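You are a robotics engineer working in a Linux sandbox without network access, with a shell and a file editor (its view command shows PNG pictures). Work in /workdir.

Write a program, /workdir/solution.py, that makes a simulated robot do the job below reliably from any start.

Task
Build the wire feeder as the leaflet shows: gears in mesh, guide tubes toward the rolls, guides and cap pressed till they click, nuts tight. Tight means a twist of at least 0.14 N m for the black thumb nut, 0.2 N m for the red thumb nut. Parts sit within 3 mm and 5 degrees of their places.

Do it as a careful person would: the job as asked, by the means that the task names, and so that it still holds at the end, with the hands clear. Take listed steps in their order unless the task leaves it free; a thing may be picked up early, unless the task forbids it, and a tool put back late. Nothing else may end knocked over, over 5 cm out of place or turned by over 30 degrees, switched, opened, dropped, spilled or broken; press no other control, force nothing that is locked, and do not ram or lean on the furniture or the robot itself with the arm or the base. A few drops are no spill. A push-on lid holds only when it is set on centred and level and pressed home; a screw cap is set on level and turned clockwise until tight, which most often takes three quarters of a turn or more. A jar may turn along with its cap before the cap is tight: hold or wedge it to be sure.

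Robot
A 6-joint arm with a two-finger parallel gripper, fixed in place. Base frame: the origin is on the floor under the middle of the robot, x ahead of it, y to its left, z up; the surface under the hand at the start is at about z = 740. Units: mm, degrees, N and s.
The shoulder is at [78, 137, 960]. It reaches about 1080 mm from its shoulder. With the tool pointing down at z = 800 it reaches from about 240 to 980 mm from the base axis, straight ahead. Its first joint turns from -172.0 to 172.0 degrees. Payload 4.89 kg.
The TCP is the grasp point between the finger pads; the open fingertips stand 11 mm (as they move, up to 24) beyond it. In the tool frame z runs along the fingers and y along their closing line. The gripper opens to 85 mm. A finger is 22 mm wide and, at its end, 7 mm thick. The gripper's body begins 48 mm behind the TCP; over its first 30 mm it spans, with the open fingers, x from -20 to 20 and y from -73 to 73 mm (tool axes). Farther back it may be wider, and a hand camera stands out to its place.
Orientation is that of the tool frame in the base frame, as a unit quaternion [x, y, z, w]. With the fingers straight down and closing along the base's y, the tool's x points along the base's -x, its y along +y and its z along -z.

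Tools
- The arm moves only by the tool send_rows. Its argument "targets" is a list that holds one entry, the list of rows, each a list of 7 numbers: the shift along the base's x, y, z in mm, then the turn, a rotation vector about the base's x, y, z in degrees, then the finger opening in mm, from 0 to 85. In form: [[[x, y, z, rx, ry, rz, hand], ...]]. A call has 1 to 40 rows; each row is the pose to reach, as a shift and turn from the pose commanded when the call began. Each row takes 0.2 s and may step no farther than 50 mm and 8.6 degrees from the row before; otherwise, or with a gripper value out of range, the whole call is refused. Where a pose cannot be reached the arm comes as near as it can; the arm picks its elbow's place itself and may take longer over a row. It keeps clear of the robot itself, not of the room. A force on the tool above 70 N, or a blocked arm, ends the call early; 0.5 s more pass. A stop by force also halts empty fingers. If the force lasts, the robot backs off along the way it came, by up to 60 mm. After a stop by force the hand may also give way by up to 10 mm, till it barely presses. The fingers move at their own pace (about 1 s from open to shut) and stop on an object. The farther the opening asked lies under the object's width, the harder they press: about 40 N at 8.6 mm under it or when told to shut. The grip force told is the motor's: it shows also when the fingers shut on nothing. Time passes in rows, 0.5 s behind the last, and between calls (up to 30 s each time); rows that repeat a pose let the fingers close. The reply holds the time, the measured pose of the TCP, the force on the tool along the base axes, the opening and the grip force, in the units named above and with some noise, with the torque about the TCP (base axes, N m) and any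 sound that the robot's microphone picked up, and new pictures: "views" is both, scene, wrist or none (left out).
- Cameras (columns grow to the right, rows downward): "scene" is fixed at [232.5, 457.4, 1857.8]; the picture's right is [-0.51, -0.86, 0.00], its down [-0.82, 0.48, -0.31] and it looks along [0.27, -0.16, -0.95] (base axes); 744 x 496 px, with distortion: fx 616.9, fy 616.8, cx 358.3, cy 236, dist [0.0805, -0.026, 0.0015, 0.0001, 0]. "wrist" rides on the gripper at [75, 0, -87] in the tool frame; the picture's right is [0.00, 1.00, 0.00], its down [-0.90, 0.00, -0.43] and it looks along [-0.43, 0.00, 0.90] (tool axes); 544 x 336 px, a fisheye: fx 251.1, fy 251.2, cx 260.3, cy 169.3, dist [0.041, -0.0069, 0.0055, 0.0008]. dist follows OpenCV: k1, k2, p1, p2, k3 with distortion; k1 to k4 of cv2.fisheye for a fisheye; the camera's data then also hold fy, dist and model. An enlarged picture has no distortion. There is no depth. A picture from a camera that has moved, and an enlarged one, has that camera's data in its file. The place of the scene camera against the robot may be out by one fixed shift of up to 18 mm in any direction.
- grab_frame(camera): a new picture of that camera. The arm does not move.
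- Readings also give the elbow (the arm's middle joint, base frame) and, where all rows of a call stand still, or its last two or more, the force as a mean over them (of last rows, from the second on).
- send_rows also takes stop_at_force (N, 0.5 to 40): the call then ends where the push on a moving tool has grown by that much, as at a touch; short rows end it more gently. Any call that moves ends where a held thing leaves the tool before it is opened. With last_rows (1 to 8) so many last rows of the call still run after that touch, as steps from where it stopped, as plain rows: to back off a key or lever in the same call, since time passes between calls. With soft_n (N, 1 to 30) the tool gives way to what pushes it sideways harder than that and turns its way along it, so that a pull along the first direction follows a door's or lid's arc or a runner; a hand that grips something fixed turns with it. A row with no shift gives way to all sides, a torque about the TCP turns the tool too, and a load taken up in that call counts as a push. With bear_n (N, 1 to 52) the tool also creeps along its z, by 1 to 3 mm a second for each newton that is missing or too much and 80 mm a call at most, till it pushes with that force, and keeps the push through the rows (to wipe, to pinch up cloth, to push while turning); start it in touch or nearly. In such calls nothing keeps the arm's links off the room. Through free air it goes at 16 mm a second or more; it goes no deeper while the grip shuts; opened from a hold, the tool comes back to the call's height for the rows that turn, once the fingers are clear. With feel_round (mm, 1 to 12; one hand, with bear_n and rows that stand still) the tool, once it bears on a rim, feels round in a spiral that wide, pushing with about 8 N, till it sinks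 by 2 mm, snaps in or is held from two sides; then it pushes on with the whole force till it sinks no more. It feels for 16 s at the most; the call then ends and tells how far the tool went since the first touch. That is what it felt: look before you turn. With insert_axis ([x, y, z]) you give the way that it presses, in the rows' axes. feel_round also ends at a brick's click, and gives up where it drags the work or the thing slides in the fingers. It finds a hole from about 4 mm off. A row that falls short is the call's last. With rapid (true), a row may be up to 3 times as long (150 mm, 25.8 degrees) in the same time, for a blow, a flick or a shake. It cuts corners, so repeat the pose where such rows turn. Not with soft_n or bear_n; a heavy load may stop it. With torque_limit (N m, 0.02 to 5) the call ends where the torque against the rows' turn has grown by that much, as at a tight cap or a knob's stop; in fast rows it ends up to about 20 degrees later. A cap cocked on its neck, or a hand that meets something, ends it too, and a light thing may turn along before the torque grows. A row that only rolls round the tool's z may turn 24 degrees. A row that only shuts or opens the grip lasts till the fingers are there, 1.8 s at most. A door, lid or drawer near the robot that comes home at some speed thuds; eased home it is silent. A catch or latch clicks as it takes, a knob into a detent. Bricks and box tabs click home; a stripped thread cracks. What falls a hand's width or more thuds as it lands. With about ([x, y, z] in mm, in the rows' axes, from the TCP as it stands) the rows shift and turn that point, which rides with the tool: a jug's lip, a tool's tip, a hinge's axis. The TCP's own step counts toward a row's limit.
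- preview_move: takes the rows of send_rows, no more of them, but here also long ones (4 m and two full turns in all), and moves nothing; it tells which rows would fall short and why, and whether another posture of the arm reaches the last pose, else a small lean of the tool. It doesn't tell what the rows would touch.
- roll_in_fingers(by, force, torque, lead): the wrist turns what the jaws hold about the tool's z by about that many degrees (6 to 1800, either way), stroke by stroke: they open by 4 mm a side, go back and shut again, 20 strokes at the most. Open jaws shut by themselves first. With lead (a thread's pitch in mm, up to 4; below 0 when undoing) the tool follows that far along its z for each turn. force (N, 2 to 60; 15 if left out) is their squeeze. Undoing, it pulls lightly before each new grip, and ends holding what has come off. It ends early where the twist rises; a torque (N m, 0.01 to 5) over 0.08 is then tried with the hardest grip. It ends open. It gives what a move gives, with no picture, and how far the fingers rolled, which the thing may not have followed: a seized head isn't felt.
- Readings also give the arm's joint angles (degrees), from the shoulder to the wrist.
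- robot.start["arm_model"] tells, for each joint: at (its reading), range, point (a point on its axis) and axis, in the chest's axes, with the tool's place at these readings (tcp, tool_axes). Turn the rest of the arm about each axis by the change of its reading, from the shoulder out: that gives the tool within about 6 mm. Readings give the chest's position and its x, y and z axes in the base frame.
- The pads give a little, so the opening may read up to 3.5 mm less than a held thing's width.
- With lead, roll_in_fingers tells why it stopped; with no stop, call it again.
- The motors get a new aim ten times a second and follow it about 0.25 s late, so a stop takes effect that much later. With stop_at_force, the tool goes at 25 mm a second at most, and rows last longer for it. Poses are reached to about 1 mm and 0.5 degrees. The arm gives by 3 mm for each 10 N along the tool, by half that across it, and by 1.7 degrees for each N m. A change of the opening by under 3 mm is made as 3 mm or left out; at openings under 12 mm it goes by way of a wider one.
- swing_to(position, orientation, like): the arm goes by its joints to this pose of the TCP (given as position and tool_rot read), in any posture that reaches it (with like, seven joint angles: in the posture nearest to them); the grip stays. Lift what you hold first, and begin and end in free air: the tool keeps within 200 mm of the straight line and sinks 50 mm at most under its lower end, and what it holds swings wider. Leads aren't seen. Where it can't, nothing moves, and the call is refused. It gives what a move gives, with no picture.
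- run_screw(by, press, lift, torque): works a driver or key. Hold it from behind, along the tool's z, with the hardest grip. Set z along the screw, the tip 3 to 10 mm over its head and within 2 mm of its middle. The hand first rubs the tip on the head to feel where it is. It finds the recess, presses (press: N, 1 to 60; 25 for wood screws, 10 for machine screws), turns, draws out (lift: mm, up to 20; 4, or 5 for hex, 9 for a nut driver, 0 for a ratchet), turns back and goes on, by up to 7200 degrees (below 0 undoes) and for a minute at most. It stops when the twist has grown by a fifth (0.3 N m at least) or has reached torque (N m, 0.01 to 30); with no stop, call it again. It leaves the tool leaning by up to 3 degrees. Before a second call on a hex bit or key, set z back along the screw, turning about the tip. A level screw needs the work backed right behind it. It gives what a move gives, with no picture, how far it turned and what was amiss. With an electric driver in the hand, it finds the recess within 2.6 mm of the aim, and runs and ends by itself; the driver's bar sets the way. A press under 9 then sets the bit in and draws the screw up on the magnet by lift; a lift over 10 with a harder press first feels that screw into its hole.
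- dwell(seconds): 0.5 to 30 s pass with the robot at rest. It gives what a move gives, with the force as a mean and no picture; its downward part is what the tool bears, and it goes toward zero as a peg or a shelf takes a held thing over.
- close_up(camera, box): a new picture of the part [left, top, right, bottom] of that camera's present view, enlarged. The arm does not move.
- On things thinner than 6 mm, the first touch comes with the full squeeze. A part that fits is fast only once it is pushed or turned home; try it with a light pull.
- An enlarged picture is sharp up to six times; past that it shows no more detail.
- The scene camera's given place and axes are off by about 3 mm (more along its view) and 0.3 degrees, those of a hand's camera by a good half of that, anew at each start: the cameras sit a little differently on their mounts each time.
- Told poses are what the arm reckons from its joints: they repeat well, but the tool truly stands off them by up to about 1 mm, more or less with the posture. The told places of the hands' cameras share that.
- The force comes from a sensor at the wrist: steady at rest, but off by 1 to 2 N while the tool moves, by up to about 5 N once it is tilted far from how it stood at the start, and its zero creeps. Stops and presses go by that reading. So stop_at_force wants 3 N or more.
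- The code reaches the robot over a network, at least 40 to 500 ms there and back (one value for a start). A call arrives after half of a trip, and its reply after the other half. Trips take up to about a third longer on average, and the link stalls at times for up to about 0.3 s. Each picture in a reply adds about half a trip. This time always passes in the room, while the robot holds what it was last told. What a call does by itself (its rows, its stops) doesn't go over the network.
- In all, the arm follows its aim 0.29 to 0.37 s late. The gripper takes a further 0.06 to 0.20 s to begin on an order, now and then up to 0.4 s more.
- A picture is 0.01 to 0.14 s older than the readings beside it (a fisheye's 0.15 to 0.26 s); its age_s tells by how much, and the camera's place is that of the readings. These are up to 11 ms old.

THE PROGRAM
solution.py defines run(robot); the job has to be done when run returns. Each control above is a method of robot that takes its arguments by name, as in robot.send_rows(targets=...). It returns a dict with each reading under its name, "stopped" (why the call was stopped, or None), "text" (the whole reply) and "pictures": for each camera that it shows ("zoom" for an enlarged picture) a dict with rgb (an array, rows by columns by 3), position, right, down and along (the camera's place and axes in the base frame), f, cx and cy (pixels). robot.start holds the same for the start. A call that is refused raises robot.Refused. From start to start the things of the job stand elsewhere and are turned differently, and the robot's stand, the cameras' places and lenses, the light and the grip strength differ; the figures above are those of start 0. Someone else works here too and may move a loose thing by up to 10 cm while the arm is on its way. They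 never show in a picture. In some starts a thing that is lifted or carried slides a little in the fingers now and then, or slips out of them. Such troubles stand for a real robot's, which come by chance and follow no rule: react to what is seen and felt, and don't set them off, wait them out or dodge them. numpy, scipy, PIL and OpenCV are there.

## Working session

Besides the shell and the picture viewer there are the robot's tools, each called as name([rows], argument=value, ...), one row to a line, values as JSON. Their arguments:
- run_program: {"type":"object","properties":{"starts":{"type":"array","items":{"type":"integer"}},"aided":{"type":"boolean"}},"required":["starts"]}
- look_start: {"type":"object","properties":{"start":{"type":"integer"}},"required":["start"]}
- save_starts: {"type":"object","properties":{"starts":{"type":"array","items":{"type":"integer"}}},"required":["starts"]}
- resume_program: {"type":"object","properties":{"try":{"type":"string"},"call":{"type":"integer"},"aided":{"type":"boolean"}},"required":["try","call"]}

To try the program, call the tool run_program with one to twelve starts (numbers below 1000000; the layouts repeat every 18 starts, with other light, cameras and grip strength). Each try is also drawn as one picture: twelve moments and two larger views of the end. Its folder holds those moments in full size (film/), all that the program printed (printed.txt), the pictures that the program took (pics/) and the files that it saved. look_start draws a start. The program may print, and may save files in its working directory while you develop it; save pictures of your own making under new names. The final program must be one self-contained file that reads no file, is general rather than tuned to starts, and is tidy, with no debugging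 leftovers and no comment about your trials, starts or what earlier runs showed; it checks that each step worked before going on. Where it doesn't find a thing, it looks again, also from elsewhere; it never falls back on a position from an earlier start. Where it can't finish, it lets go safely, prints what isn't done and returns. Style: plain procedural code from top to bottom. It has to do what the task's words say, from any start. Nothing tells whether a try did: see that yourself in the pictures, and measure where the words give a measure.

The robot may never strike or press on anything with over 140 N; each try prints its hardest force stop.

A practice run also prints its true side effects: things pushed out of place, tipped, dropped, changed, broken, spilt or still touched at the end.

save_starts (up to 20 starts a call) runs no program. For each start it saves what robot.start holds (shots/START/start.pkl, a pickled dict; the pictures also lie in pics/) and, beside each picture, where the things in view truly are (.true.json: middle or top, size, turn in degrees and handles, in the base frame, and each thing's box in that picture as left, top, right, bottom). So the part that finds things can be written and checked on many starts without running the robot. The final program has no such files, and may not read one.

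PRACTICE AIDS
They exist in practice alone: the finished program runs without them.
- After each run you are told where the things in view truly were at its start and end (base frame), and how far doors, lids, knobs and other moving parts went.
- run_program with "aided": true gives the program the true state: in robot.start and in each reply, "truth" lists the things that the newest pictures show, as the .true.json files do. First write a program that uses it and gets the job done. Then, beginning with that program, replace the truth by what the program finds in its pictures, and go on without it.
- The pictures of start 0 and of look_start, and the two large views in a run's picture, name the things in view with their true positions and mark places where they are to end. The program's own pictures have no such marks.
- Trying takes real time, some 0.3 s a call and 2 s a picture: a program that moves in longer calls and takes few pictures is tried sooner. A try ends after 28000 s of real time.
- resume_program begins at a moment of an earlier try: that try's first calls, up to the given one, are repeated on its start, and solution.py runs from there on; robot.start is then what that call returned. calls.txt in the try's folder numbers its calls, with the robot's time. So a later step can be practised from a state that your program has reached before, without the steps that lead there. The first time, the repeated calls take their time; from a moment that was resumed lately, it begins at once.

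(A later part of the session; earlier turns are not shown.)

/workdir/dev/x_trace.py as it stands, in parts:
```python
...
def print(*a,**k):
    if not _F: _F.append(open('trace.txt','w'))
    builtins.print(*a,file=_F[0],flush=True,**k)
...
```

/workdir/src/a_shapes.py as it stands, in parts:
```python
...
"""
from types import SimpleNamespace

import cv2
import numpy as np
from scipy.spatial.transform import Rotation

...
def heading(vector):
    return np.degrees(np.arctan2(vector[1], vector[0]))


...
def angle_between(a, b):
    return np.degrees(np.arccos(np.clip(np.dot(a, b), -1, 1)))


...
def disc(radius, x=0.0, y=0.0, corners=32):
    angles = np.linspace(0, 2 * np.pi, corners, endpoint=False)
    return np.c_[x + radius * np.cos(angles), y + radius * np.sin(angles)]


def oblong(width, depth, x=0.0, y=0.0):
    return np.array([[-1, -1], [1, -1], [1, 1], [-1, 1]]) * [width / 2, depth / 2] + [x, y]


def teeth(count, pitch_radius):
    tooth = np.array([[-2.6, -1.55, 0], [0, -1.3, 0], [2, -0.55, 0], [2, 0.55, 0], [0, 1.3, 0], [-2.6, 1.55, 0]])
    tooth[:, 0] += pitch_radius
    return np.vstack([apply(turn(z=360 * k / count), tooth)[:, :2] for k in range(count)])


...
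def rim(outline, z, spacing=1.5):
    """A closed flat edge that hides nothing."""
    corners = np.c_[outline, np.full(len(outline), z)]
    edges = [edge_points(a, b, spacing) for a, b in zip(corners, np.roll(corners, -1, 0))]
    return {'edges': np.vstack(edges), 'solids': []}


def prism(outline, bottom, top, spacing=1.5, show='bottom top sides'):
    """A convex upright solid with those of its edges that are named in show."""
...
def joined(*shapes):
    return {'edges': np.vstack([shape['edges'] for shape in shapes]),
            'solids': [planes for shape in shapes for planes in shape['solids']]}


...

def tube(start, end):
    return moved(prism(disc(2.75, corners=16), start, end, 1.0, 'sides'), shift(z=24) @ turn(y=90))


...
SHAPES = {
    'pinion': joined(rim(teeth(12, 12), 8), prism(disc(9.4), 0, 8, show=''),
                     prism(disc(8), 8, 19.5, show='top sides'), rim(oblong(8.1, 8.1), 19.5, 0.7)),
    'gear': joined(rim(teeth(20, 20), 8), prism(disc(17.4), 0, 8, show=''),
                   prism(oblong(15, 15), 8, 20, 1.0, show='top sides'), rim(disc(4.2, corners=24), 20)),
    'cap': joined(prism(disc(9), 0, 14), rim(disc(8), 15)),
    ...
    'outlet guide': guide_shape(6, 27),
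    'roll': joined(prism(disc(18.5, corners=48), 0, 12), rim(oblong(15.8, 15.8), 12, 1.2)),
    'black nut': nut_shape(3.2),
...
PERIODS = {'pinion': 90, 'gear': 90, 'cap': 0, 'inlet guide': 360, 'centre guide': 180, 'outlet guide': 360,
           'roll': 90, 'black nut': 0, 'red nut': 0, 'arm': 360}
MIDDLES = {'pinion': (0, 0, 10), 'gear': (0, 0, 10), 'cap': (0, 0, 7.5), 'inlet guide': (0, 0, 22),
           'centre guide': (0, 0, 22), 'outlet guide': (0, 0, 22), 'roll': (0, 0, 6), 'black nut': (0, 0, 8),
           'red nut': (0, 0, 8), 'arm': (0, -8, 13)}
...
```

```bash
cd /workdir && cat src/g_seat.py dev/x_trace.py dev/x_main.py dev/show.py dev/lib.py dev/resume.py dev/x_r1.py
```

```text
# ---------------------------------------------------------------- putting parts in their seats

MESH_YAW = 8.04
THREAD_START = 27.3
THREADS = {'black nut': (1.0, 0.14), 'red nut': (1.25, 0.2)}  # pitch, and the twist that counts as tight


def seat_for(kind, at, height, yaw=0.0, period=15, entry=POST_HEIGHT):
    """A seat: its pose on the plate, its symmetry, and the height at which the part's foot meets it."""
    return SimpleNamespace(kind=kind, pose=shift(*at, height) @ turn(z=yaw), period=period, entry=entry)


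def leaflet_steps():
    return [seat_for('pinion', DRIVE, 1.5, period=90),
            seat_for('gear', SHAFTS[0], 1.5, MESH_YAW, 18), seat_for('gear', SHAFTS[1], 1.5, -MESH_YAW, 18),
            seat_for('cap', DRIVE, 21),
            seat_for('inlet guide', SOCKETS[0], -8, 0, 360, 0), seat_for('centre guide', SOCKETS[1], -8, 0, 180, 0),
            seat_for('outlet guide', SOCKETS[2], -8, 180, 360, 0),
            *[seat_for('roll', at, 9.5, period=90) for at in SHAFTS],
            *[seat_for('black nut', at, 21.5) for at in SHAFTS],
            *[seat_for('arm', at, 0, period=360) for at in STUDS],
            *[seat_for('red nut', at, 21.5) for at in STUDS]]


def screens(without=None):
    """The solids that may hide a seat: the plate, the parts on it and the part in the hand."""
    shapes = [moved(SHAPES[part.kind], part.pose) for part in rig.fitted if part is not without]
    if rig.held is not None:
        shapes.append(moved(SHAPES[rig.held.kind], rig.tool @ rig.held.grip))
    return joined(moved(prism(oblong(200, 155), -PLATE_HEIGHT, -1.5, show=''), rig.plate), *shapes)['solids']


def follow_plate():
    """Measures the plate afresh, since the feeder may have crept; tells whether it is still about there."""
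    shot = snapshot(rig.plate[:3, 3], 125)
    pose, share = fit(shot, PLATE, rig.plate, [1, 1, 0, 0, 0, 0.5], (3, 2) + FINE, screens())
    if share > 0.5:
        for part in rig.fitted:
            part.pose = pose @ inverse(rig.plate) @ part.pose
        rig.plate = pose
    return share > 0.5


def check_seat(kind, goal):
    """The part as a picture shows it at this pose on the plate."""
    pose = rig.plate @ goal
    shot = snapshot(apply(pose, MIDDLES[kind]), 50)
    pose, _ = search(shot, SHAPES[kind], [pose], np.outer(np.arange(-2.1, 10, 0.7), [0, 0, 1]), 0.7, screens())
    spread = [0.1, 0.1, 3, 0, 0, 3 if PERIODS[kind] else 0]
    pose, share = fit(shot, SHAPES[kind], pose, spread, FINE, screens(), rig.plate)
    return SimpleNamespace(kind=kind, pose=pose, share=share)


def height_held():
    """How high the foot of the held part stands over the plate."""
    return (inverse(rig.plate) @ rig.tool @ rig.held.grip)[2, 3]


def turned(tool, angle, axis):
    """The tool pose, turned round the upright through the origin of axis."""
    pivot = shift(*axis[:3, 3])
    return pivot @ turn(z=angle) @ inverse(pivot) @ tool


def ease_in(seat, goal, depth):
    """Lowers the held part till its foot is within depth of the goal; feels for the way where it catches."""
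    tool = rig.plate @ goal @ inverse(rig.held.grip)
    lower(shift(z=-2) @ tool)
    for remedy in ('wiggle', 'feel', 'wiggle'):
        if not holding() or height_held() < goal[2, 3] + depth:
            break
        if remedy == 'feel':
            send([rig.aim] * 5, bear_n=10, feel_round=2.5)
        else:
            swing = 6 if seat.kind in ('pinion', 'gear', 'roll') else 2
            send([turned(rig.aim, swing * np.sin(k * np.pi / 6), rig.plate @ goal) for k in range(13)], bear_n=7)
    return holding() and height_held() < goal[2, 3] + depth


def press_from_above(seat):
    """Pushes a part home with the tips of the shut fingers."""
    top = apply(rig.plate @ seat.pose, [0, 0, 2 * MIDDLES[seat.kind][2]])
    tool = rig.aim.copy()
    tool[:3, 3] = top + [0, 0, fingertip(0)]
    set_opening(0)
    glide(shift(z=14) @ tool)
    lower(shift(z=-2) @ tool)
    send([rig.aim] * 16, bear_n=38)
    glide(shift(z=50) @ tool, step=15)


def stroke_range(tool_at):
    """The widest range of yaws through which the open fingers can turn round a nut."""
    balls, things = hand_balls(32), obstacles()
    yaws = posture(tool_at(0))[1] - np.arange(-160, 161, 4)
    clear = np.array([[room(tool_at(yaw), balls, things) > 0.5 for yaw in yaws]])
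    runs = blobs(clear, 1, len(yaws)) or [~clear]
    return yaws[max(runs, key=np.sum)[0]][[0, -1]]


def tighten(seat):
    """Screws the held nut down clockwise, stroke by stroke, till it twice withstands well over its tight twist."""
    pitch, tight = THREADS[seat.kind]
    axis = rig.plate @ shift(*seat.pose[:2, 3])
    off_middle, height, snug, proofs = rig.held.grip[1, 3], THREAD_START, False, 0

    def tool_at(yaw, sunk=0.0):
        foot = max(height - sunk * pitch / 360, seat.pose[2, 3])
        return axis @ shift(z=foot + 11.5) @ turn(z=yaw) @ DOWN @ shift(0, -off_middle, -fingertip(26))

    start = rig.aim.copy()
    first = [shift(z=-1 - angle * pitch / 360) @ turned(start, -angle, axis) for angle in range(0, 91, 10)]
    send(first, torque_limit=0.1)
    height -= pitch / 4
    for _ in range(60):
        begin, end = stroke_range(lambda yaw: tool_at(yaw, 320))
        now = begin + posture(tool_at(begin))[1] - posture(rig.tool)[1]
        back = [rig.aim] + [tool_at(yaw) for yaw in np.linspace(now, begin, int(abs(begin - now) / 22) + 2)]
        send(back + [tool_at(begin)] * 2, [32] * (len(back) + 1) + [0])
        if not holding():
            return False
        near_home = height < seat.pose[2, 3] + 1.5
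        sweep, step = (min(begin - end, 40), 2) if snug else (begin - end, 8 if near_home else 20)
        angles = np.linspace(0, sweep, int(np.ceil(sweep / step)) + 1)[1:]
        roll = posture(rig.tool)[1]
        reply = send([tool_at(begin - angle, angle) for angle in angles], torque_limit=1.9 * tight if snug else 0.08)
        height -= (posture(rig.tool)[1] - roll) * pitch / 360
        proofs += snug and bool(reply['stopped'] or reply['moment'][2] > 1.4 * tight)
        snug = bool(reply['stopped']) or reply['moment'][2] > 0.06
        if proofs == 2:
            return True
    return False


def install(seat, goal):
    """Carries the held part to its seat, puts it in and checks it; tells whether it sits there."""
    held = rig.held
    rise = seat.entry - seat.pose[2, 3]
    if seat.kind in THREADS:
        begin, _ = stroke_range(lambda yaw: rig.plate @ shift(*seat.pose[:2, 3], THREAD_START - 1) @ turn(z=yaw) @ DOWN
                                @ shift(z=-8 - fingertip(26)))
        goal = seat.pose @ turn(z=begin - heading((held.hold.tool @ inverse(DOWN))[:3, 0]))
    if not (travel(shift(z=rise + 14) @ rig.plate @ goal @ inverse(held.grip)) and holding()):
        return False
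    if not (follow_plate() and measure_grip()):
        return False
    glide(shift(z=rise + 4) @ rig.plate @ goal @ inverse(held.grip))
    clicks = rig.clicks
    pressed = seat.kind == 'cap' or 'guide' in seat.kind
    if seat.kind in THREADS:
        lower(shift(z=rise - 3) @ rig.plate @ goal @ inverse(held.grip), 4.0, 1.5)
        done = holding() and tighten(seat)
    else:
        done = ease_in(seat, goal, 4 if pressed else 2.5)
    if not done:
        glide(shift(z=rise + 14) @ rig.aim, step=5, stop_at_force=15)
        return False
    if pressed:
        send([rig.aim] * 14, bear_n=26)
    let_go()
    if pressed and rig.clicks == clicks:
        press_from_above(seat)
    part = check_seat(seat.kind, goal)
    rig.fitted.append(part)
    return True


def assemble(seat):
    """Fetches a part and puts it in the seat; tells whether that worked."""
    if seat.kind == 'roll':
        gear = min(rig.fitted, key=lambda part: apart(part.pose[:3, 3], (rig.plate @ seat.pose)[:3, 3]))
        seat.pose = shift(*seat.pose[:3, 3]) @ turn(z=heading((inverse(rig.plate) @ gear.pose)[:3, 0]))
    for _ in range(10):
        part = locate(seat.kind)
        if part is None:
            return False
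        plan = plan_fitting(part.kind, part.pose, seat, obstacles(without=part))
        if plan is None:
            plan = plan_moving(part, seat)
            if plan is None:
                return False
            if pick(part, plan[0]):
                set_down(plan[1])
        elif pick(part, plan[0]) and install(seat, plan[1]):
            return True
        if holding():
            set_down(part.pose)
        if rig.held is not None and not holding():
            point = apply(rig.tool @ rig.held.grip, MIDDLES[rig.held.kind])
            rig.held = None
            lift(50)
            look_round(point)
        if rig.held is not None:
            return False
    return False
import pickle,time,functools
LOG=[]; DEPTH=[0]
import builtins
_F=[]
def print(*a,**k):
    if not _F: _F.append(open('trace.txt','w'))
    builtins.print(*a,file=_F[0],flush=True,**k)
def _r(v):
    if isinstance(v,np.ndarray):
        if v.shape==(4,4): return 'P(%s|%s)'%(' '.join('%.1f'%a for a in v[:3,3]),' '.join('%.1f'%a for a in rotvec(v)))
        return '['+' '.join('%.1f'%a for a in v.ravel()[:6])+']'
    if isinstance(v,SimpleNamespace): return '<'+' '.join('%s=%s'%(k,_r(a)) for k,a in vars(v).items() if k not in('tool','period','entry','hold'))+'>'
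    if isinstance(v,(float,np.floating)): return '%.2f'%v
    if isinstance(v,dict): return 'dict'
    if isinstance(v,(list,tuple)): return '('+','.join(_r(a) for a in v[:3])+')'
    return str(v)
def _trace(name,args=True):
    f=globals()[name]
    def g(*a,**k):
        DEPTH[0]+=1; t=time.process_time()
        try: r=f(*a,**k)
        finally: DEPTH[0]-=1
        dt=time.process_time()-t
        print('#%d t%.0f'%(CALLS[0],rig.reply['t'])+' '*DEPTH[0],name,_r(a) if args else '','->',_r(r),'cpu%.0f'%dt if dt>3 else '')
        return r
    globals()[name]=g
CALLS=[0]
class _Robot:
    def __init__(s,robot): s.r=robot; s.start=robot.start; s.Refused=robot.Refused
    def __getattr__(s,n):
        f=getattr(s.r,n)
        def g(**k):
            CALLS[0]+=1; r=f(**k)
            o={a:b for a,b in k.items() if a not in('targets',)}
            if n!='close_up' and ((o and list(o)!=['stop_at_force'] and o!={'torque_limit':0.08}) or r.get('stopped') or 'heard' in r['text'] or 'sound' in r['text'].lower() or 'short' in r['text']):
                extra=[l for l in r['text'].split('\n') if l.split(':')[0] not in('t','position','tool_rot','contact_force','moment','finger_gap','grip_force','joint angles','elbow','chest position','chest axes') and not l.startswith('joints allow')]
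                extra=[l.split(';')[0].replace('the force on the tool changed by as much as was asked','force') for l in extra]
                loc=apply(inverse(rig.plate),r['position']) if rig.plate is not None else np.array(r['position'])
                print('   #%d'%CALLS[0],n,o,_r(loc),'F',r['contact_force'],'M',r['moment'],'gap',r['finger_gap'],'|',' / '.join(extra)[:400])
            return r
        return g
_snap=snapshot
def snapshot(target,radius):
    s=_snap(target,radius); d={k:v for k,v in s.items() if k not in('tones','rgb')}
    d.update(jpg=cv2.imencode('.png',s['rgb'])[1],call=CALLS[0],fits=[],gap=rig.gap); LOG.append(d); s['log']=d
    return s
_fit=fit
def fit(shot,shape,pose,*a,**k):
    r=_fit(shot,shape,pose,*a,**k)
    if 'log' in shot: shot['log']['fits'].append(([n for n,v in SHAPES.items() if v is shape]+['other'],pose,r[0],r[1]))
    return r
_mg=measure_grip
def measure_grip():
    g=rig.held.grip.copy(); r=_mg(); m=MIDDLES[rig.held.kind]
    print('    grip change',_r(apply(rig.held.grip,m)-apply(g,m)),_r(rotvec(rig.held.grip@inverse(g))),'shares',' '.join('%.2f'%f[3] for f in LOG[-1]['fits']),'gap',rig.gap,'N',rig.reply['grip_force'],'' if r else 'BAD'); return r
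_cs=check_seat
def check_seat(kind,goal,*a,**k):
    r=_cs(kind,goal,*a,**k); print('    seat',kind,_r(inverse(rig.plate@goal)@r.pose),'share %.2f'%r.share); return r
for n in 'find_feeder find_leaflet calibrate survey inspect look_round locate plan_moving pick set_down ease_in press_from_above tighten install assemble'.split(): _trace(n,n in('locate','inspect'))
def dump(**k):
    st={a:b for a,b in vars(rig).items() if a not in('robot','reply','far_shots','lens')}
    pickle.dump(dict(log=LOG,rig=st,states=STATES,**k),open('log.pkl','wb'))

STATES={}
def keep():
    st={a:b for a,b in vars(rig).items() if a not in('robot','reply','far_shots','lens')}
    st['lens']={a:b for a,b in rig.lens.items() if a!='rgb'}
    STATES[CALLS[0]]=pickle.dumps(st)
def restore(robot,blob,call):
    import base64
    vars(rig).update(pickle.loads(base64.b64decode(blob))); rig.lens['rgb']=np.zeros((336,544,3),np.uint8)
    rig.robot=_Robot(robot); CALLS[0]=call; note(robot.start); print('resume offset',_r(inverse(rig.aim)@rig.tool)); rig.aim=rig.tool.copy()
_tr=travel
def travel(goal):
    a=rig.aim.copy(); c=CALLS[0]; r=_tr(goal)
    if not r: print('    TRAVEL FAILED',CALLS[0]-c,'calls; from',_r(a),'to',_r(goal),'at',_r(rig.tool),'reach %.0f roll %.0f'%posture(goal)[:2], rig.reply['text'].split('\n')[-1][:150])
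    return r

_fp=follow_plate
def follow_plate():
    p=rig.plate.copy(); r=_fp(); print('    plate',_r(inverse(p)@rig.plate),'share %.2f'%LOG[-1]['fits'][-1][3]); return r
def run(robot):
    wake(_Robot(robot)); done=0
    try:
        if find_feeder() and find_leaflet() and calibrate():
            print(_r(rig.plate),_r(rig.mount_error))
            survey(); print([(p.kind,round(p.share,2)) for p in rig.loose])
            for seat in leaflet_steps():
                keep()
                if not assemble(seat): break
                done+=1
            keep()
    finally: dump(); builtins.print('done',done,list(STATES))
from lib import *
L=pickle.load(open(sys.argv[1]+'/log.pkl','rb'))
size=int(os.environ.get('SZ',300)); ims=[]
def getshot(d):
    s=dict(d); s['rgb']=cv2.imdecode(d['jpg'],1); s['tones']=tones(s['rgb']); return s
sel=[]
for a in sys.argv[2:]:
    if '-' in a: lo,hi=map(int,a.split('-')); sel+=[d for d in L['log'] if lo<=d['call']<=hi]
    else: sel+=[d for d in L['log'] if d['call']==int(a)]
for d in sel:
    s=getshot(d); fits=[f for f in d['fits'] if f[0][0]!='other']
    if d['radius']>60:
        best=[]
        for f in sorted(fits,key=lambda f:-f[3]):
            if all(length((f[2]-g[2])[:2,3])>30 for g in best): best.append(f)
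        fits=best
    else: fits=fits[-1:]
    if os.environ.get('RAW'): fits=[]
    ims.append(overlay(s,[(SHAPES[f[0][0]],f[2]) for f in fits],1.3,size/s['rgb'].shape[1],'#%d '%d['call']+' '.join('%s %.2f'%(f[0][0][:7],f[3]) for f in fits)))
save('pics/v.png',tile(ims,min(len(ims),1500//size)))
import sys,glob,pickle,json,os,time
import numpy as np
np.set_printoptions(suppress=True,linewidth=200,precision=2)
exec(''.join(open(f).read() for f in sorted(glob.glob('/workdir/src/[a-y]_*.py'))))
from geo import tile,save
def mkshot(c):
    T=np.eye(4); T[:3,:3]=np.array([c['right'],c['down'],c['along']]).T; T[:3,3]=c['position']
    return dict(camera=T,f=c['f'],centre=np.array([c['cx'],c['cy']],np.float32),rgb=c['rgb'],tones=tones(c['rgb']),screens=[])
def overlay(shot,items,gain=1,up=1,txt=None,screens=()):
    im=(255*(shot['rgb']/255.)**(1/gain)).astype(np.uint8)
    if up!=1: im=cv2.resize(im,None,fx=up,fy=up,interpolation=cv2.INTER_AREA if up<1 else cv2.INTER_CUBIC)
    for shape,pose in items:
        for u in edges_in_view(shot,shape,pose,screens)[1]:
            cv2.circle(im,tuple(int(round(((v+.5)*up-.5)*8)) for v in u),6,(255,0,255),-1,cv2.LINE_AA,3)
    if txt: cv2.putText(im,txt,(3,14),0,.45,(0,255,0),1,cv2.LINE_AA)
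    return im
NAMES={'black pinion':'pinion','cream gear':'gear','steel feed roll':'roll','green pressure arm':'arm','black thumb nut':'black nut','red thumb nut':'red nut','white inlet guide':'inlet guide','blue centre guide':'centre guide','brass outlet guide':'outlet guide','yellow shaft cap':'cap'}
def truepose(t):
    k=NAMES[t['name']]; T=shift(*t['centre'][:2],740)@turn(z=t['yaw'])
    if k=='arm': T=T@shift(0,8,0)
    if 'guide' in k:
        T=T@shift(0,22,9)@turn(x=90)
        if k=='inlet guide': T=T@shift(-11,0,0)
        if k=='outlet guide': T=T@turn(z=180)@shift(-11,0,0)
    return k,T
def truth(s):
    T={}
    for f in glob.glob(f'/workdir/shots/{s%18}/pics/*.true.json'):
        for t in json.load(open(f))['things']:
            if t['name'] in NAMES: T[(t['name'],tuple(t['centre']))]=truepose(t)
    return list(T.values())
def load(run):
    L=pickle.load(open(run+'/log.pkl','rb'))
    for s in L['leaf']+L['survey']:
        s['tones']=tones(s['rgb']); s['camera']=s['told']@L['err']
    rig.plate=L['plate']; rig.table=rig.plate[2,3]-59; rig.loose=[]; rig.fitted=[]; rig.held=None; rig.leaflet=None
    return L
SURV=['runs/009_start9','runs/009_start3','runs/010_start19','runs/010_start25','runs/010_start30','runs/010_start33']
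def crop(s,items,at,r=45,size=200,txt=None,gain=1.3):
    c=apply(inverse(s['camera']),at); u=project(s,c); k=size/(2*r*s['f']/c[2])
    M=np.array([[k,0,size/2-k*u[0]],[0,k,size/2-k*u[1]]])
    d=dict(s,rgb=cv2.warpAffine(s['rgb'],M,(size,size),flags=cv2.INTER_CUBIC),f=s['f']*k,centre=(M@np.r_[s['centre'],1]).astype(np.float32))
    return overlay(d,items,gain,txt=txt)
def getshot(d):
    s=dict(d); s['rgb']=cv2.imdecode(d['jpg'],1); s['tones']=tones(s['rgb']); return s
def loadrun(run):
    L=pickle.load(open('/workdir/runs/'+run+'/log.pkl','rb')); vars(rig).update(L['rig']); return L
import sys,pickle,base64,subprocess
run,call,body=sys.argv[1],int(sys.argv[2]),sys.argv[3]
S=pickle.load(open('runs/%s/log.pkl'%run,'rb'))['states']
open('dev/x_state.py','w').write('BLOB=%r\nCALL=%d\n'%(base64.b64encode(S[call]),call))
subprocess.run(['python3','dev/build.py','dev/x_trace.py','dev/x_state.py',body])
def run(robot):
    restore(robot,BLOB,CALL)
    try:
        for seat in leaflet_steps()[6:9]:
            keep()
            if not assemble(seat): break
        keep()
    finally: dump(); print(list(STATES))
```

```bash
cd /workdir && cut -c1-260 runs/022_start15/trace.txt | tail -75
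```

```text
#76 t159  install  -> True 
#76 t159 assemble  -> True 
#78 t162   inspect (<kind=cap pose=P(539.4 361.2 739.2|0.0 0.0 0.0) share=0.80 close=False>) -> None 
#78 t162  locate (cap) -> <kind=cap pose=P(539.3 361.2 739.2|0.0 0.0 0.0) share=0.73 close=True> 
#84 t176  pick  -> True 
    plate P(0.3 0.3 -0.0|0.0 0.0 0.1) share 0.99
    grip change [0.0 0.3 0.7] [0.0 -0.0 0.0] shares 0.94 gap 18.0 N 38.8 
   #89 send_rows {'stop_at_force': 5.0} [-0.3 -43.4 49.3] F [0.3, 0.5, 1.6] M [-0.06, -0.01, -0.01] gap 18.0 | stopped in row 6: force
#89 t183   ease_in  -> True 
   #90 send_rows {'bear_n': 26} [-1.0 -43.7 48.0] F [-5.5, 2.6, 24.4] M [-0.09, 0.13, 0.0] gap 18.0 | mean force: [-5.42, 2.03, 23.1] / heard: snap
    seat cap P(0.0 0.0 1.6|-0.0 0.0 0.0) share 0.87
#93 t191  install  -> True 
#93 t191 assemble  -> True 
#95 t194   inspect (<kind=inlet guide pose=P(734.6 349.5 748.2|79.1 51.0 51.0) share=0.82 close=False>) -> None 
#95 t194  locate (inlet guide) -> <kind=inlet guide pose=P(734.7 351.2 748.2|79.1 51.0 51.0) share=0.99 close=True> 
#95 t194  plan_moving  -> (<width=44 lean=0>,P(664.1 404.0 748.2|79.1 51.0 51.0)) 
#100 t203  pick  -> True 
    grip change [0.0 -0.1 -0.4] [0.0 -0.0 -0.3] shares 0.79 gap 44.0 N 37.4 
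   #104 send_rows {'stop_at_force': 4.0} [-180.5 60.7 -34.5] F [-0.5, 0.2, 1.4] M [-0.06, -0.12, 0.01] gap 44.0 | stopped in row 7: force
#106 t213  set_down  -> True 
#106 t213  locate (inlet guide) -> <kind=inlet guide pose=P(664.1 404.0 748.2|79.1 51.0 51.0) share=1.00 close=True> 
#106 t213  plan_moving  -> (<width=44 lean=0>,P(664.1 404.0 748.2|79.1 51.0 51.0)) 
#111 t222  pick  -> True 
    grip change [0.0 0.1 -0.7] [-0.0 0.0 0.0] shares 0.80 gap 44.0 N 38.0 
   #115 send_rows {'stop_at_force': 4.0} [-179.9 60.0 -34.8] F [0.5, 0.1, 1.4] M [-0.05, 0.04, 0.01] gap 44.0 | stopped in row 7: force
#117 t231  set_down  -> True 
#117 t231  locate (inlet guide) -> <kind=inlet guide pose=P(664.1 404.0 748.2|79.1 51.0 51.0) share=1.00 close=True> 
#117 t231  plan_moving  -> (<width=44 lean=0>,P(664.1 404.0 748.2|79.1 51.0 51.0)) 
#122 t241  pick  -> True 
    grip change [0.0 0.2 -0.6] [0.0 0.0 -0.0] shares 0.79 gap 44.0 N 38.5 
   #126 send_rows {'stop_at_force': 4.0} [-179.1 60.2 -35.2] F [-0.3, 0.2, 1.2] M [-0.07, -0.07, 0.02] gap 44.0 | stopped in row 6: force
#128 t250  set_down  -> True 
#128 t250  locate (inlet guide) -> <kind=inlet guide pose=P(664.1 404.0 748.2|79.1 51.0 51.0) share=1.00 close=True> 
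#128 t250  plan_moving  -> (<width=44 lean=0>,P(664.1 404.0 748.2|79.1 51.0 51.0)) 
#133 t258  pick  -> True 
    grip change [0.0 -0.0 -0.8] [0.0 0.0 0.2] shares 0.81 gap 44.0 N 38.2 
   #137 send_rows {'stop_at_force': 4.0} [-180.8 60.7 -34.3] F [0.7, 0.3, 1.2] M [-0.06, 0.03, -0.01] gap 44.0 | stopped in row 7: force
#139 t268  set_down  -> True 
#139 t268  locate (inlet guide) -> <kind=inlet guide pose=P(664.1 404.0 748.2|79.1 51.0 51.0) share=1.00 close=True> 
#139 t268  plan_moving  -> (<width=44 lean=0>,P(664.1 404.0 748.2|79.1 51.0 51.0)) 
#144 t277  pick  -> True 
    grip change [0.0 0.2 -0.2] [-0.0 -0.0 0.0] shares 0.78 gap 44.0 N 37.7 
   #148 send_rows {'stop_at_force': 4.0} [-180.9 60.4 -34.5] F [0.5, 0.7, 1.5] M [-0.1, 0.03, 0.0] gap 44.0 | stopped in row 7: force
#150 t287  set_down  -> True 
#150 t287  locate (inlet guide) -> <kind=inlet guide pose=P(664.1 404.0 748.2|79.1 51.0 51.0) share=1.00 close=True> 
#150 t287  plan_moving  -> (<width=44 lean=0>,P(664.1 404.0 748.2|79.1 51.0 51.0)) 
#155 t296  pick  -> True 
    grip change [0.0 0.5 -1.1] [0.0 -0.0 0.2] shares 0.81 gap 44.0 N 38.6 
   #159 send_rows {'stop_at_force': 4.0} [-180.0 60.2 -34.9] F [0.2, 0.3, 1.6] M [-0.05, -0.03, -0.01] gap 44.0 | stopped in row 7: force
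#161 t305  set_down  -> True 
#161 t305  locate (inlet guide) -> <kind=inlet guide pose=P(664.1 404.0 748.2|79.1 51.0 51.0) share=1.00 close=True> 
#161 t305  plan_moving  -> (<width=44 lean=0>,P(664.1 404.0 748.2|79.1 51.0 51.0)) 
#166 t314  pick  -> True 
    grip change [0.0 0.7 -0.5] [-0.0 -0.0 0.1] shares 0.80 gap 44.0 N 38.4 
   #170 send_rows {'stop_at_force': 4.0} [-179.5 60.5 -34.9] F [0.3, 0.8, 1.2] M [-0.13, 0.0, -0.01] gap 44.0 | stopped in row 7: force
#172 t323  set_down  -> True 
#172 t323  locate (inlet guide) -> <kind=inlet guide pose=P(664.1 404.0 748.2|79.1 51.0 51.0) share=1.00 close=True> 
#172 t323  plan_moving  -> (<width=44 lean=0>,P(664.1 404.0 748.2|79.1 51.0 51.0)) 
#177 t332  pick  -> True 
    grip change [0.0 -0.3 -0.6] [0.0 -0.0 0.1] shares 0.81 gap 44.0 N 38.3 
   #181 send_rows {'stop_at_force': 4.0} [-179.6 59.7 -34.4] F [0.9, 0.6, 1.0] M [-0.11, 0.12, 0.02] gap 44.0 | stopped in row 7: force
#183 t341  set_down  -> True 
#183 t341  locate (inlet guide) -> <kind=inlet guide pose=P(664.1 404.0 748.2|79.1 51.0 51.0) share=1.00 close=True> 
#183 t341  plan_moving  -> (<width=44 lean=0>,P(664.1 404.0 748.2|79.1 51.0 51.0)) 
#188 t350  pick  -> True 
    grip change [0.0 0.1 -0.1] [-0.0 0.0 -0.0] shares 0.70 gap 44.0 N 38.2 
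   #192 send_rows {'stop_at_force': 4.0} [-180.5 60.4 -35.1] F [0.3, 0.5, 0.8] M [-0.08, -0.03, 0.01] gap 44.0 | stopped in row 7: force
#194 t359  set_down  -> True 
#194 t359  locate (inlet guide) -> <kind=inlet guide pose=P(664.1 404.0 748.2|79.1 51.0 51.0) share=1.00 close=True> 
#194 t359  plan_moving  -> (<width=44 lean=0>,P(664.1 404.0 748.2|79.1 51.0 51.0)) 
#199 t369  pick  -> True 
    grip change [0.0 0.5 -0.3] [0.0 0.0 0.1] shares 0.81 gap 44.0 N 38.1 
   #203 send_rows {'stop_at_force': 4.0} [-180.0 60.5 -34.4] F [0.6, 0.6, 1.1] M [-0.08, 0.05, 0.01] gap 44.0 | stopped in row 7: force
#205 t378  set_down  -> True 
#205 t378 assemble  -> False cpu9
```

```bash
cd /workdir && cut -c1-260 runs/022_start4/trace.txt | tail -75
```

```text
#85 t169  pick  -> True 
    plate P(0.1 0.4 -0.0|-0.0 0.0 0.0) share 0.94
    grip change [0.0 -0.5 0.6] [0.0 -0.0 -0.0] shares 0.81 gap 18.0 N 30.9 
   #90 send_rows {'stop_at_force': 5.0} [-0.0 -43.0 49.4] F [-0.8, -0.2, 1.4] M [-0.02, -0.15, 0.03] gap 18.0 | stopped in row 6: force
#90 t176   ease_in  -> True 
   #91 send_rows {'bear_n': 26} [0.3 -43.3 45.9] F [-5.1, 0.0, 24.8] M [0.09, -0.02, 0.05] gap 18.0 | mean force: [-6.15, 1.04, 22.24] / heard: snap
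    seat cap P(-0.0 0.0 1.1|0.0 0.0 0.0) share 0.80
#94 t183  install  -> True 
#94 t183 assemble  -> True 
#96 t186   inspect (<kind=inlet guide pose=P(794.1 105.4 748.6|15.4 119.4 119.4) share=0.90 close=False>) -> None 
#96 t186  locate (inlet guide) -> <kind=inlet guide pose=P(793.1 106.0 748.6|15.5 119.4 119.4) share=0.83 close=True> 
#96 t186  plan_moving  -> (<width=12 lean=0>,P(803.7 114.9 739.6|0.0 0.0 140.0)) 
#101 t196  pick  -> True 
    grip change [-0.0 -0.2 0.4] [0.0 -0.0 -0.2] shares 0.79 gap 12.1 N 31.0 
   #105 send_rows {'stop_at_force': 4.0} [-185.1 67.9 -9.8] F [-0.6, 0.3, -0.7] M [0.06, -0.21, -0.04] gap 12.1 | stopped in row 7: force
#107 t207  set_down  -> True 
#107 t207  locate (inlet guide) -> <kind=inlet guide pose=P(803.7 114.9 739.6|0.0 0.0 140.0) share=1.00 close=True> 
#112 t216  pick  -> True 
    plate P(-0.0 -0.2 0.0|-0.0 0.0 0.0) share 0.87
    grip change [0.0 -0.4 1.8] [-0.0 -0.0 -1.3] shares 0.82 gap 12.1 N 31.4 
   #118 send_rows {'stop_at_force': 5.0} [-78.7 -12.7 53.2] F [-0.9, -0.2, 0.3] M [0.02, -0.08, 0.01] gap 12.1 | stopped in row 6: force
   #119 send_rows {'bear_n': 7} [-78.7 -12.2 53.2] F [-1.5, 0.3, 6.0] M [0.09, -0.06, 0.02] gap 12.1 | 
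   #120 send_rows {'bear_n': 10, 'feel_round': 2.5} [-78.2 -10.3 46.4] F [-0.8, 0.9, 2.0] M [-0.09, -0.12, 0.03] gap 12.1 | mean force: [-1.77, 0.79, 7.15] / the tool went since the first touch: [1.7, -0.3, -6.7] / stopped in row 5: it sank and bears again, or
#120 t235   ease_in  -> True 
   #121 send_rows {'bear_n': 26} [-78.4 -10.7 45.2] F [-9.5, 3.0, 27.0] M [0.01, 0.1, 0.01] gap 12.1 | mean force: [-7.74, 2.52, 23.13] / heard: snap
    seat inlet guide P(-0.1 0.0 0.2|0.0 -0.0 -0.4) share 0.81
#124 t243  install  -> True 
#124 t243 assemble  -> True 
#126 t246   inspect (<kind=centre guide pose=P(520.0 98.4 748.6|-74.3 60.9 -60.9) share=0.97 close=False>) -> None 
#126 t246  locate (centre guide) -> <kind=centre guide pose=P(520.2 98.6 748.6|63.6 77.4 77.4) share=0.88 close=True> 
#126 t246  plan_moving  -> (<width=12 lean=0>,P(543.8 94.2 739.6|0.0 0.0 -20.0)) 
#131 t256  pick  -> True 
    grip change [-0.0 -0.5 -0.5] [-0.0 -0.0 0.5] shares 0.97 gap 12.1 N 30.8 
   #135 send_rows {'stop_at_force': 4.0} [-197.0 -173.0 -10.5] F [0.2, 1.1, 2.0] M [0.02, -0.02, 0.11] gap 12.1 | stopped in row 6: force
#137 t268  set_down  -> True 
#137 t268  locate (centre guide) -> <kind=centre guide pose=P(543.8 94.2 739.6|0.0 0.0 -20.0) share=1.00 close=True> 
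#143 t281  pick  -> True 
    plate P(-0.1 -0.1 -0.0|-0.0 0.0 0.0) share 0.98
    grip change [-0.0 -0.8 -1.4] [-0.0 -0.0 0.1] shares 0.82 gap 12.1 N 30.7 
   #148 send_rows {'stop_at_force': 5.0} [-1.2 -12.2 46.8] F [-1.0, 0.4, 0.6] M [-0.08, -0.18, 0.0] gap 12.1 | stopped in row 6: force
#148 t289   ease_in  -> True 
   #149 send_rows {'bear_n': 26} [-0.2 -12.3 45.6] F [-5.3, 1.0, 27.1] M [-0.02, 0.06, 0.0] gap 12.1 | mean force: [-4.53, 0.99, 22.71] / heard: snap
    seat centre guide P(-0.1 0.0 0.3|-0.0 0.0 -0.0) share 0.94
#152 t296  install  -> True 
#152 t296 assemble  -> True 
#154 t300   inspect (<kind=outlet guide pose=P(717.4 204.5 748.6|-68.5 70.5 -70.5) share=0.67 close=False>) -> None 
#154 t300  locate (outlet guide) -> <kind=outlet guide pose=P(716.7 205.3 748.6|-68.1 71.1 -71.1) share=0.85 close=True> 
#154 t300  plan_moving  -> (<width=44 lean=0>,P(721.6 195.7 748.6|-68.1 71.1 -71.1)) 
#159 t312  pick  -> True 
    grip change [-0.0 -0.5 1.2] [-0.0 0.0 -0.5] shares 0.77 gap 44.0 N 30.0 
#165 t320  set_down  -> True 
#165 t320  locate (outlet guide) -> <kind=outlet guide pose=P(721.6 195.7 748.6|-68.1 71.1 -71.1) share=1.00 close=True> 
#165 t320  plan_moving  -> (<width=44 lean=0>,P(721.6 195.7 748.6|-68.1 71.1 -71.1)) 
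#170 t328  pick  -> True 
    grip change [-0.0 -0.5 1.2] [-0.0 0.0 -0.4] shares 0.77 gap 44.0 N 30.0 
#176 t337  set_down  -> True 
#176 t337  locate (outlet guide) -> <kind=outlet guide pose=P(721.6 195.7 748.6|-68.1 71.1 -71.1) share=1.00 close=True> 
#176 t337  plan_moving  -> (<width=44 lean=0>,P(721.6 195.7 748.6|-68.1 71.1 -71.1)) 
   #181 send_rows {} [-279.8 20.6 -3.4] F [-1.3, 0.1, 0.0] M [-0.03, -0.18, -0.01] gap 28.8 | stopped in row 4: the held thing left the tool
#181 t345  pick  -> False 
#186 t355  look_round  -> None cpu5
#188 t362   inspect (<kind=arm pose=P(689.5 -502.2 739.6|-0.0 -0.0 -140.4) share=0.70 close=False>) -> None 
#192 t372   survey  -> None cpu5
#194 t378   inspect (<kind=outlet guide pose=P(753.4 249.9 748.6|-4.3 125.3 -125.3) share=0.72 close=False>) -> None 
#198 t386   look_round  -> None cpu5
#210 t424   survey  -> None cpu18
#212 t430   inspect (<kind=black nut pose=P(666.6 -477.4 739.6|0.0 0.0 0.0) share=0.56 close=False>) -> None 
#214 t433   inspect (<kind=red nut pose=P(768.2 -465.2 739.6|0.0 0.0 0.0) share=0.64 close=False>) -> None 
#216 t436   inspect (<kind=black nut pose=P(836.4 -364.2 739.6|0.0 0.0 0.0) share=0.64 close=False>) -> None 
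#220 t448   survey  -> None cpu7
#222 t453   inspect (<kind=outlet guide pose=P(752.6 249.8 748.6|-5.4 124.7 -124.7) share=0.71 close=False>) -> None 
#226 t462   look_round  -> None cpu5
#228 t468   inspect (<kind=arm pose=P(504.0 -195.1 739.6|0.0 0.0 170.0) share=0.61 close=False>) -> None 
#228 t468  locate (outlet guide) -> None cpu45
#228 t468 assemble  -> False cpu52
```

```bash
cd /workdir && python3 - <<'EOF'
import re
p='src/a_shapes.py'; s=open(p).read()
s=s.replace("from types import SimpleNamespace\n","from functools import cache\nfrom types import SimpleNamespace\n")
s=s.replace("from scipy.spatial.transform import Rotation","from scipy.spatial import ConvexHull\nfrom scipy.spatial.transform import Rotation")
s=s.replace("""def tube(start, end):""","""def toothed(count, pitch_radius, bore):
    return joined(rim(teeth(count, pitch_radius), 8), rim(teeth(count, pitch_radius), 0), rim(bore, 0),
                  prism(disc(pitch_radius - 2.6), 0, 8, show=''), prism(disc(pitch_radius + 2.6), 0.3, 0.9, show=''))


def tube(start, end):""")
s=s.replace("""    'pinion': joined(rim(teeth(12, 12), 8), prism(disc(9.4), 0, 8, show=''),
                     prism(disc(8), 8, 19.5, show='top sides'), rim(oblong(8.1, 8.1), 19.5, 0.7)),
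    'gear': joined(rim(teeth(20, 20), 8), prism(disc(17.4), 0, 8, show=''),
                   prism(oblong(15, 15), 8, 20, 1.0, show='top sides'), rim(disc(4.2, corners=24), 20)),""",
"""    'pinion': joined(toothed(12, 12, oblong(8.1, 8.1)), prism(disc(8), 8, 19.5, show='top sides'),
                     rim(oblong(8.1, 8.1), 19.5, 0.7)),
    'gear': joined(toothed(20, 20, disc(4.2, corners=24)), prism(oblong(15, 15), 8, 20, 1.0, show='top sides'),
                   rim(disc(4.2, corners=24), 20)),""")
s=s.replace("""    'roll': joined(prism(disc(18.5, corners=48), 0, 12), rim(oblong(15.8, 15.8), 12, 1.2)),""",
"""    'roll': joined(prism(disc(18.5, corners=48), 0, 12), *[rim(oblong(15.8, 15.8), z, 1.2) for z in (0, 12)]),""")
open(p,'w').write(s)
EOF
cat > dev/t10.py <<'EOF'
from lib import *
COM={'pinion':(0,0,7.6),'gear':(0,0,6.1),'arm':(0,-3,12.5),'black nut':(0,0,9.3),'red nut':(0,0,9.3)}
for kind in SHAPES:
    pts=SHAPES[kind]['edges'][:,:3]-COM.get(kind,MIDDLES[kind])
    faces=ConvexHull(pts).equations
    downs=[]
    for f in sorted(faces,key=lambda f:-f[3]):
        if (faces[:,:3]@(-f[3]*f[:3])+faces[:,3]).max()<0.01 and all(angle_between(f[:3],o[:3])>12 for o in downs): downs.append(f)
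    print(kind,len(downs),sorted(set((round(angle_between(d[:3],[0,0,-1])),round(heading(d)) if PERIODS[kind]>90 else 0,round(-d[3])) for d in downs)))
EOF
python3 dev/t10.py
```

```text
pinion 30 [(0, 0, 8), (90, 0, 14), (116, 0, 12), (118, 0, 13), (180, 0, 12)]
gear 30 [(0, 0, 6), (90, 0, 22), (134, 0, 17), (140, 0, 15), (180, 0, 14)]
cap 15 [(0, 0, 8), (90, 0, 9), (180, 0, 8)]
inlet guide 8 [(0, -180, 22), (46, 0, 20), (90, -180, 6), (90, -90, 9), (90, 0, 26), (90, 90, 9), (140, 0, 21), (180, 0, 22)]
centre guide 10 [(0, 0, 22), (90, -152, 10), (90, -90, 9), (90, -28, 10), (90, 0, 9), (90, 28, 10), (90, 90, 9), (90, 152, 10), (90, 180, 9), (180, 180, 22)]
outlet guide 8 [(0, -180, 22), (46, 0, 20), (90, -180, 6), (90, -90, 9), (90, 0, 26), (90, 90, 9), (140, 0, 21), (180, 0, 22)]
roll 24 [(0, 0, 6), (90, 0, 18), (180, 0, 6)]
black nut 30 [(0, 0, 9), (47, 0, 13), (90, 0, 13), (180, 0, 7)]
red nut 30 [(0, 0, 9), (47, 0, 13), (90, 0, 13), (180, 0, 7)]
arm 5 [(0, 0, 12), (90, 0, 15), (90, 90, 32), (90, 180, 15), (175, 90, 12)]
```

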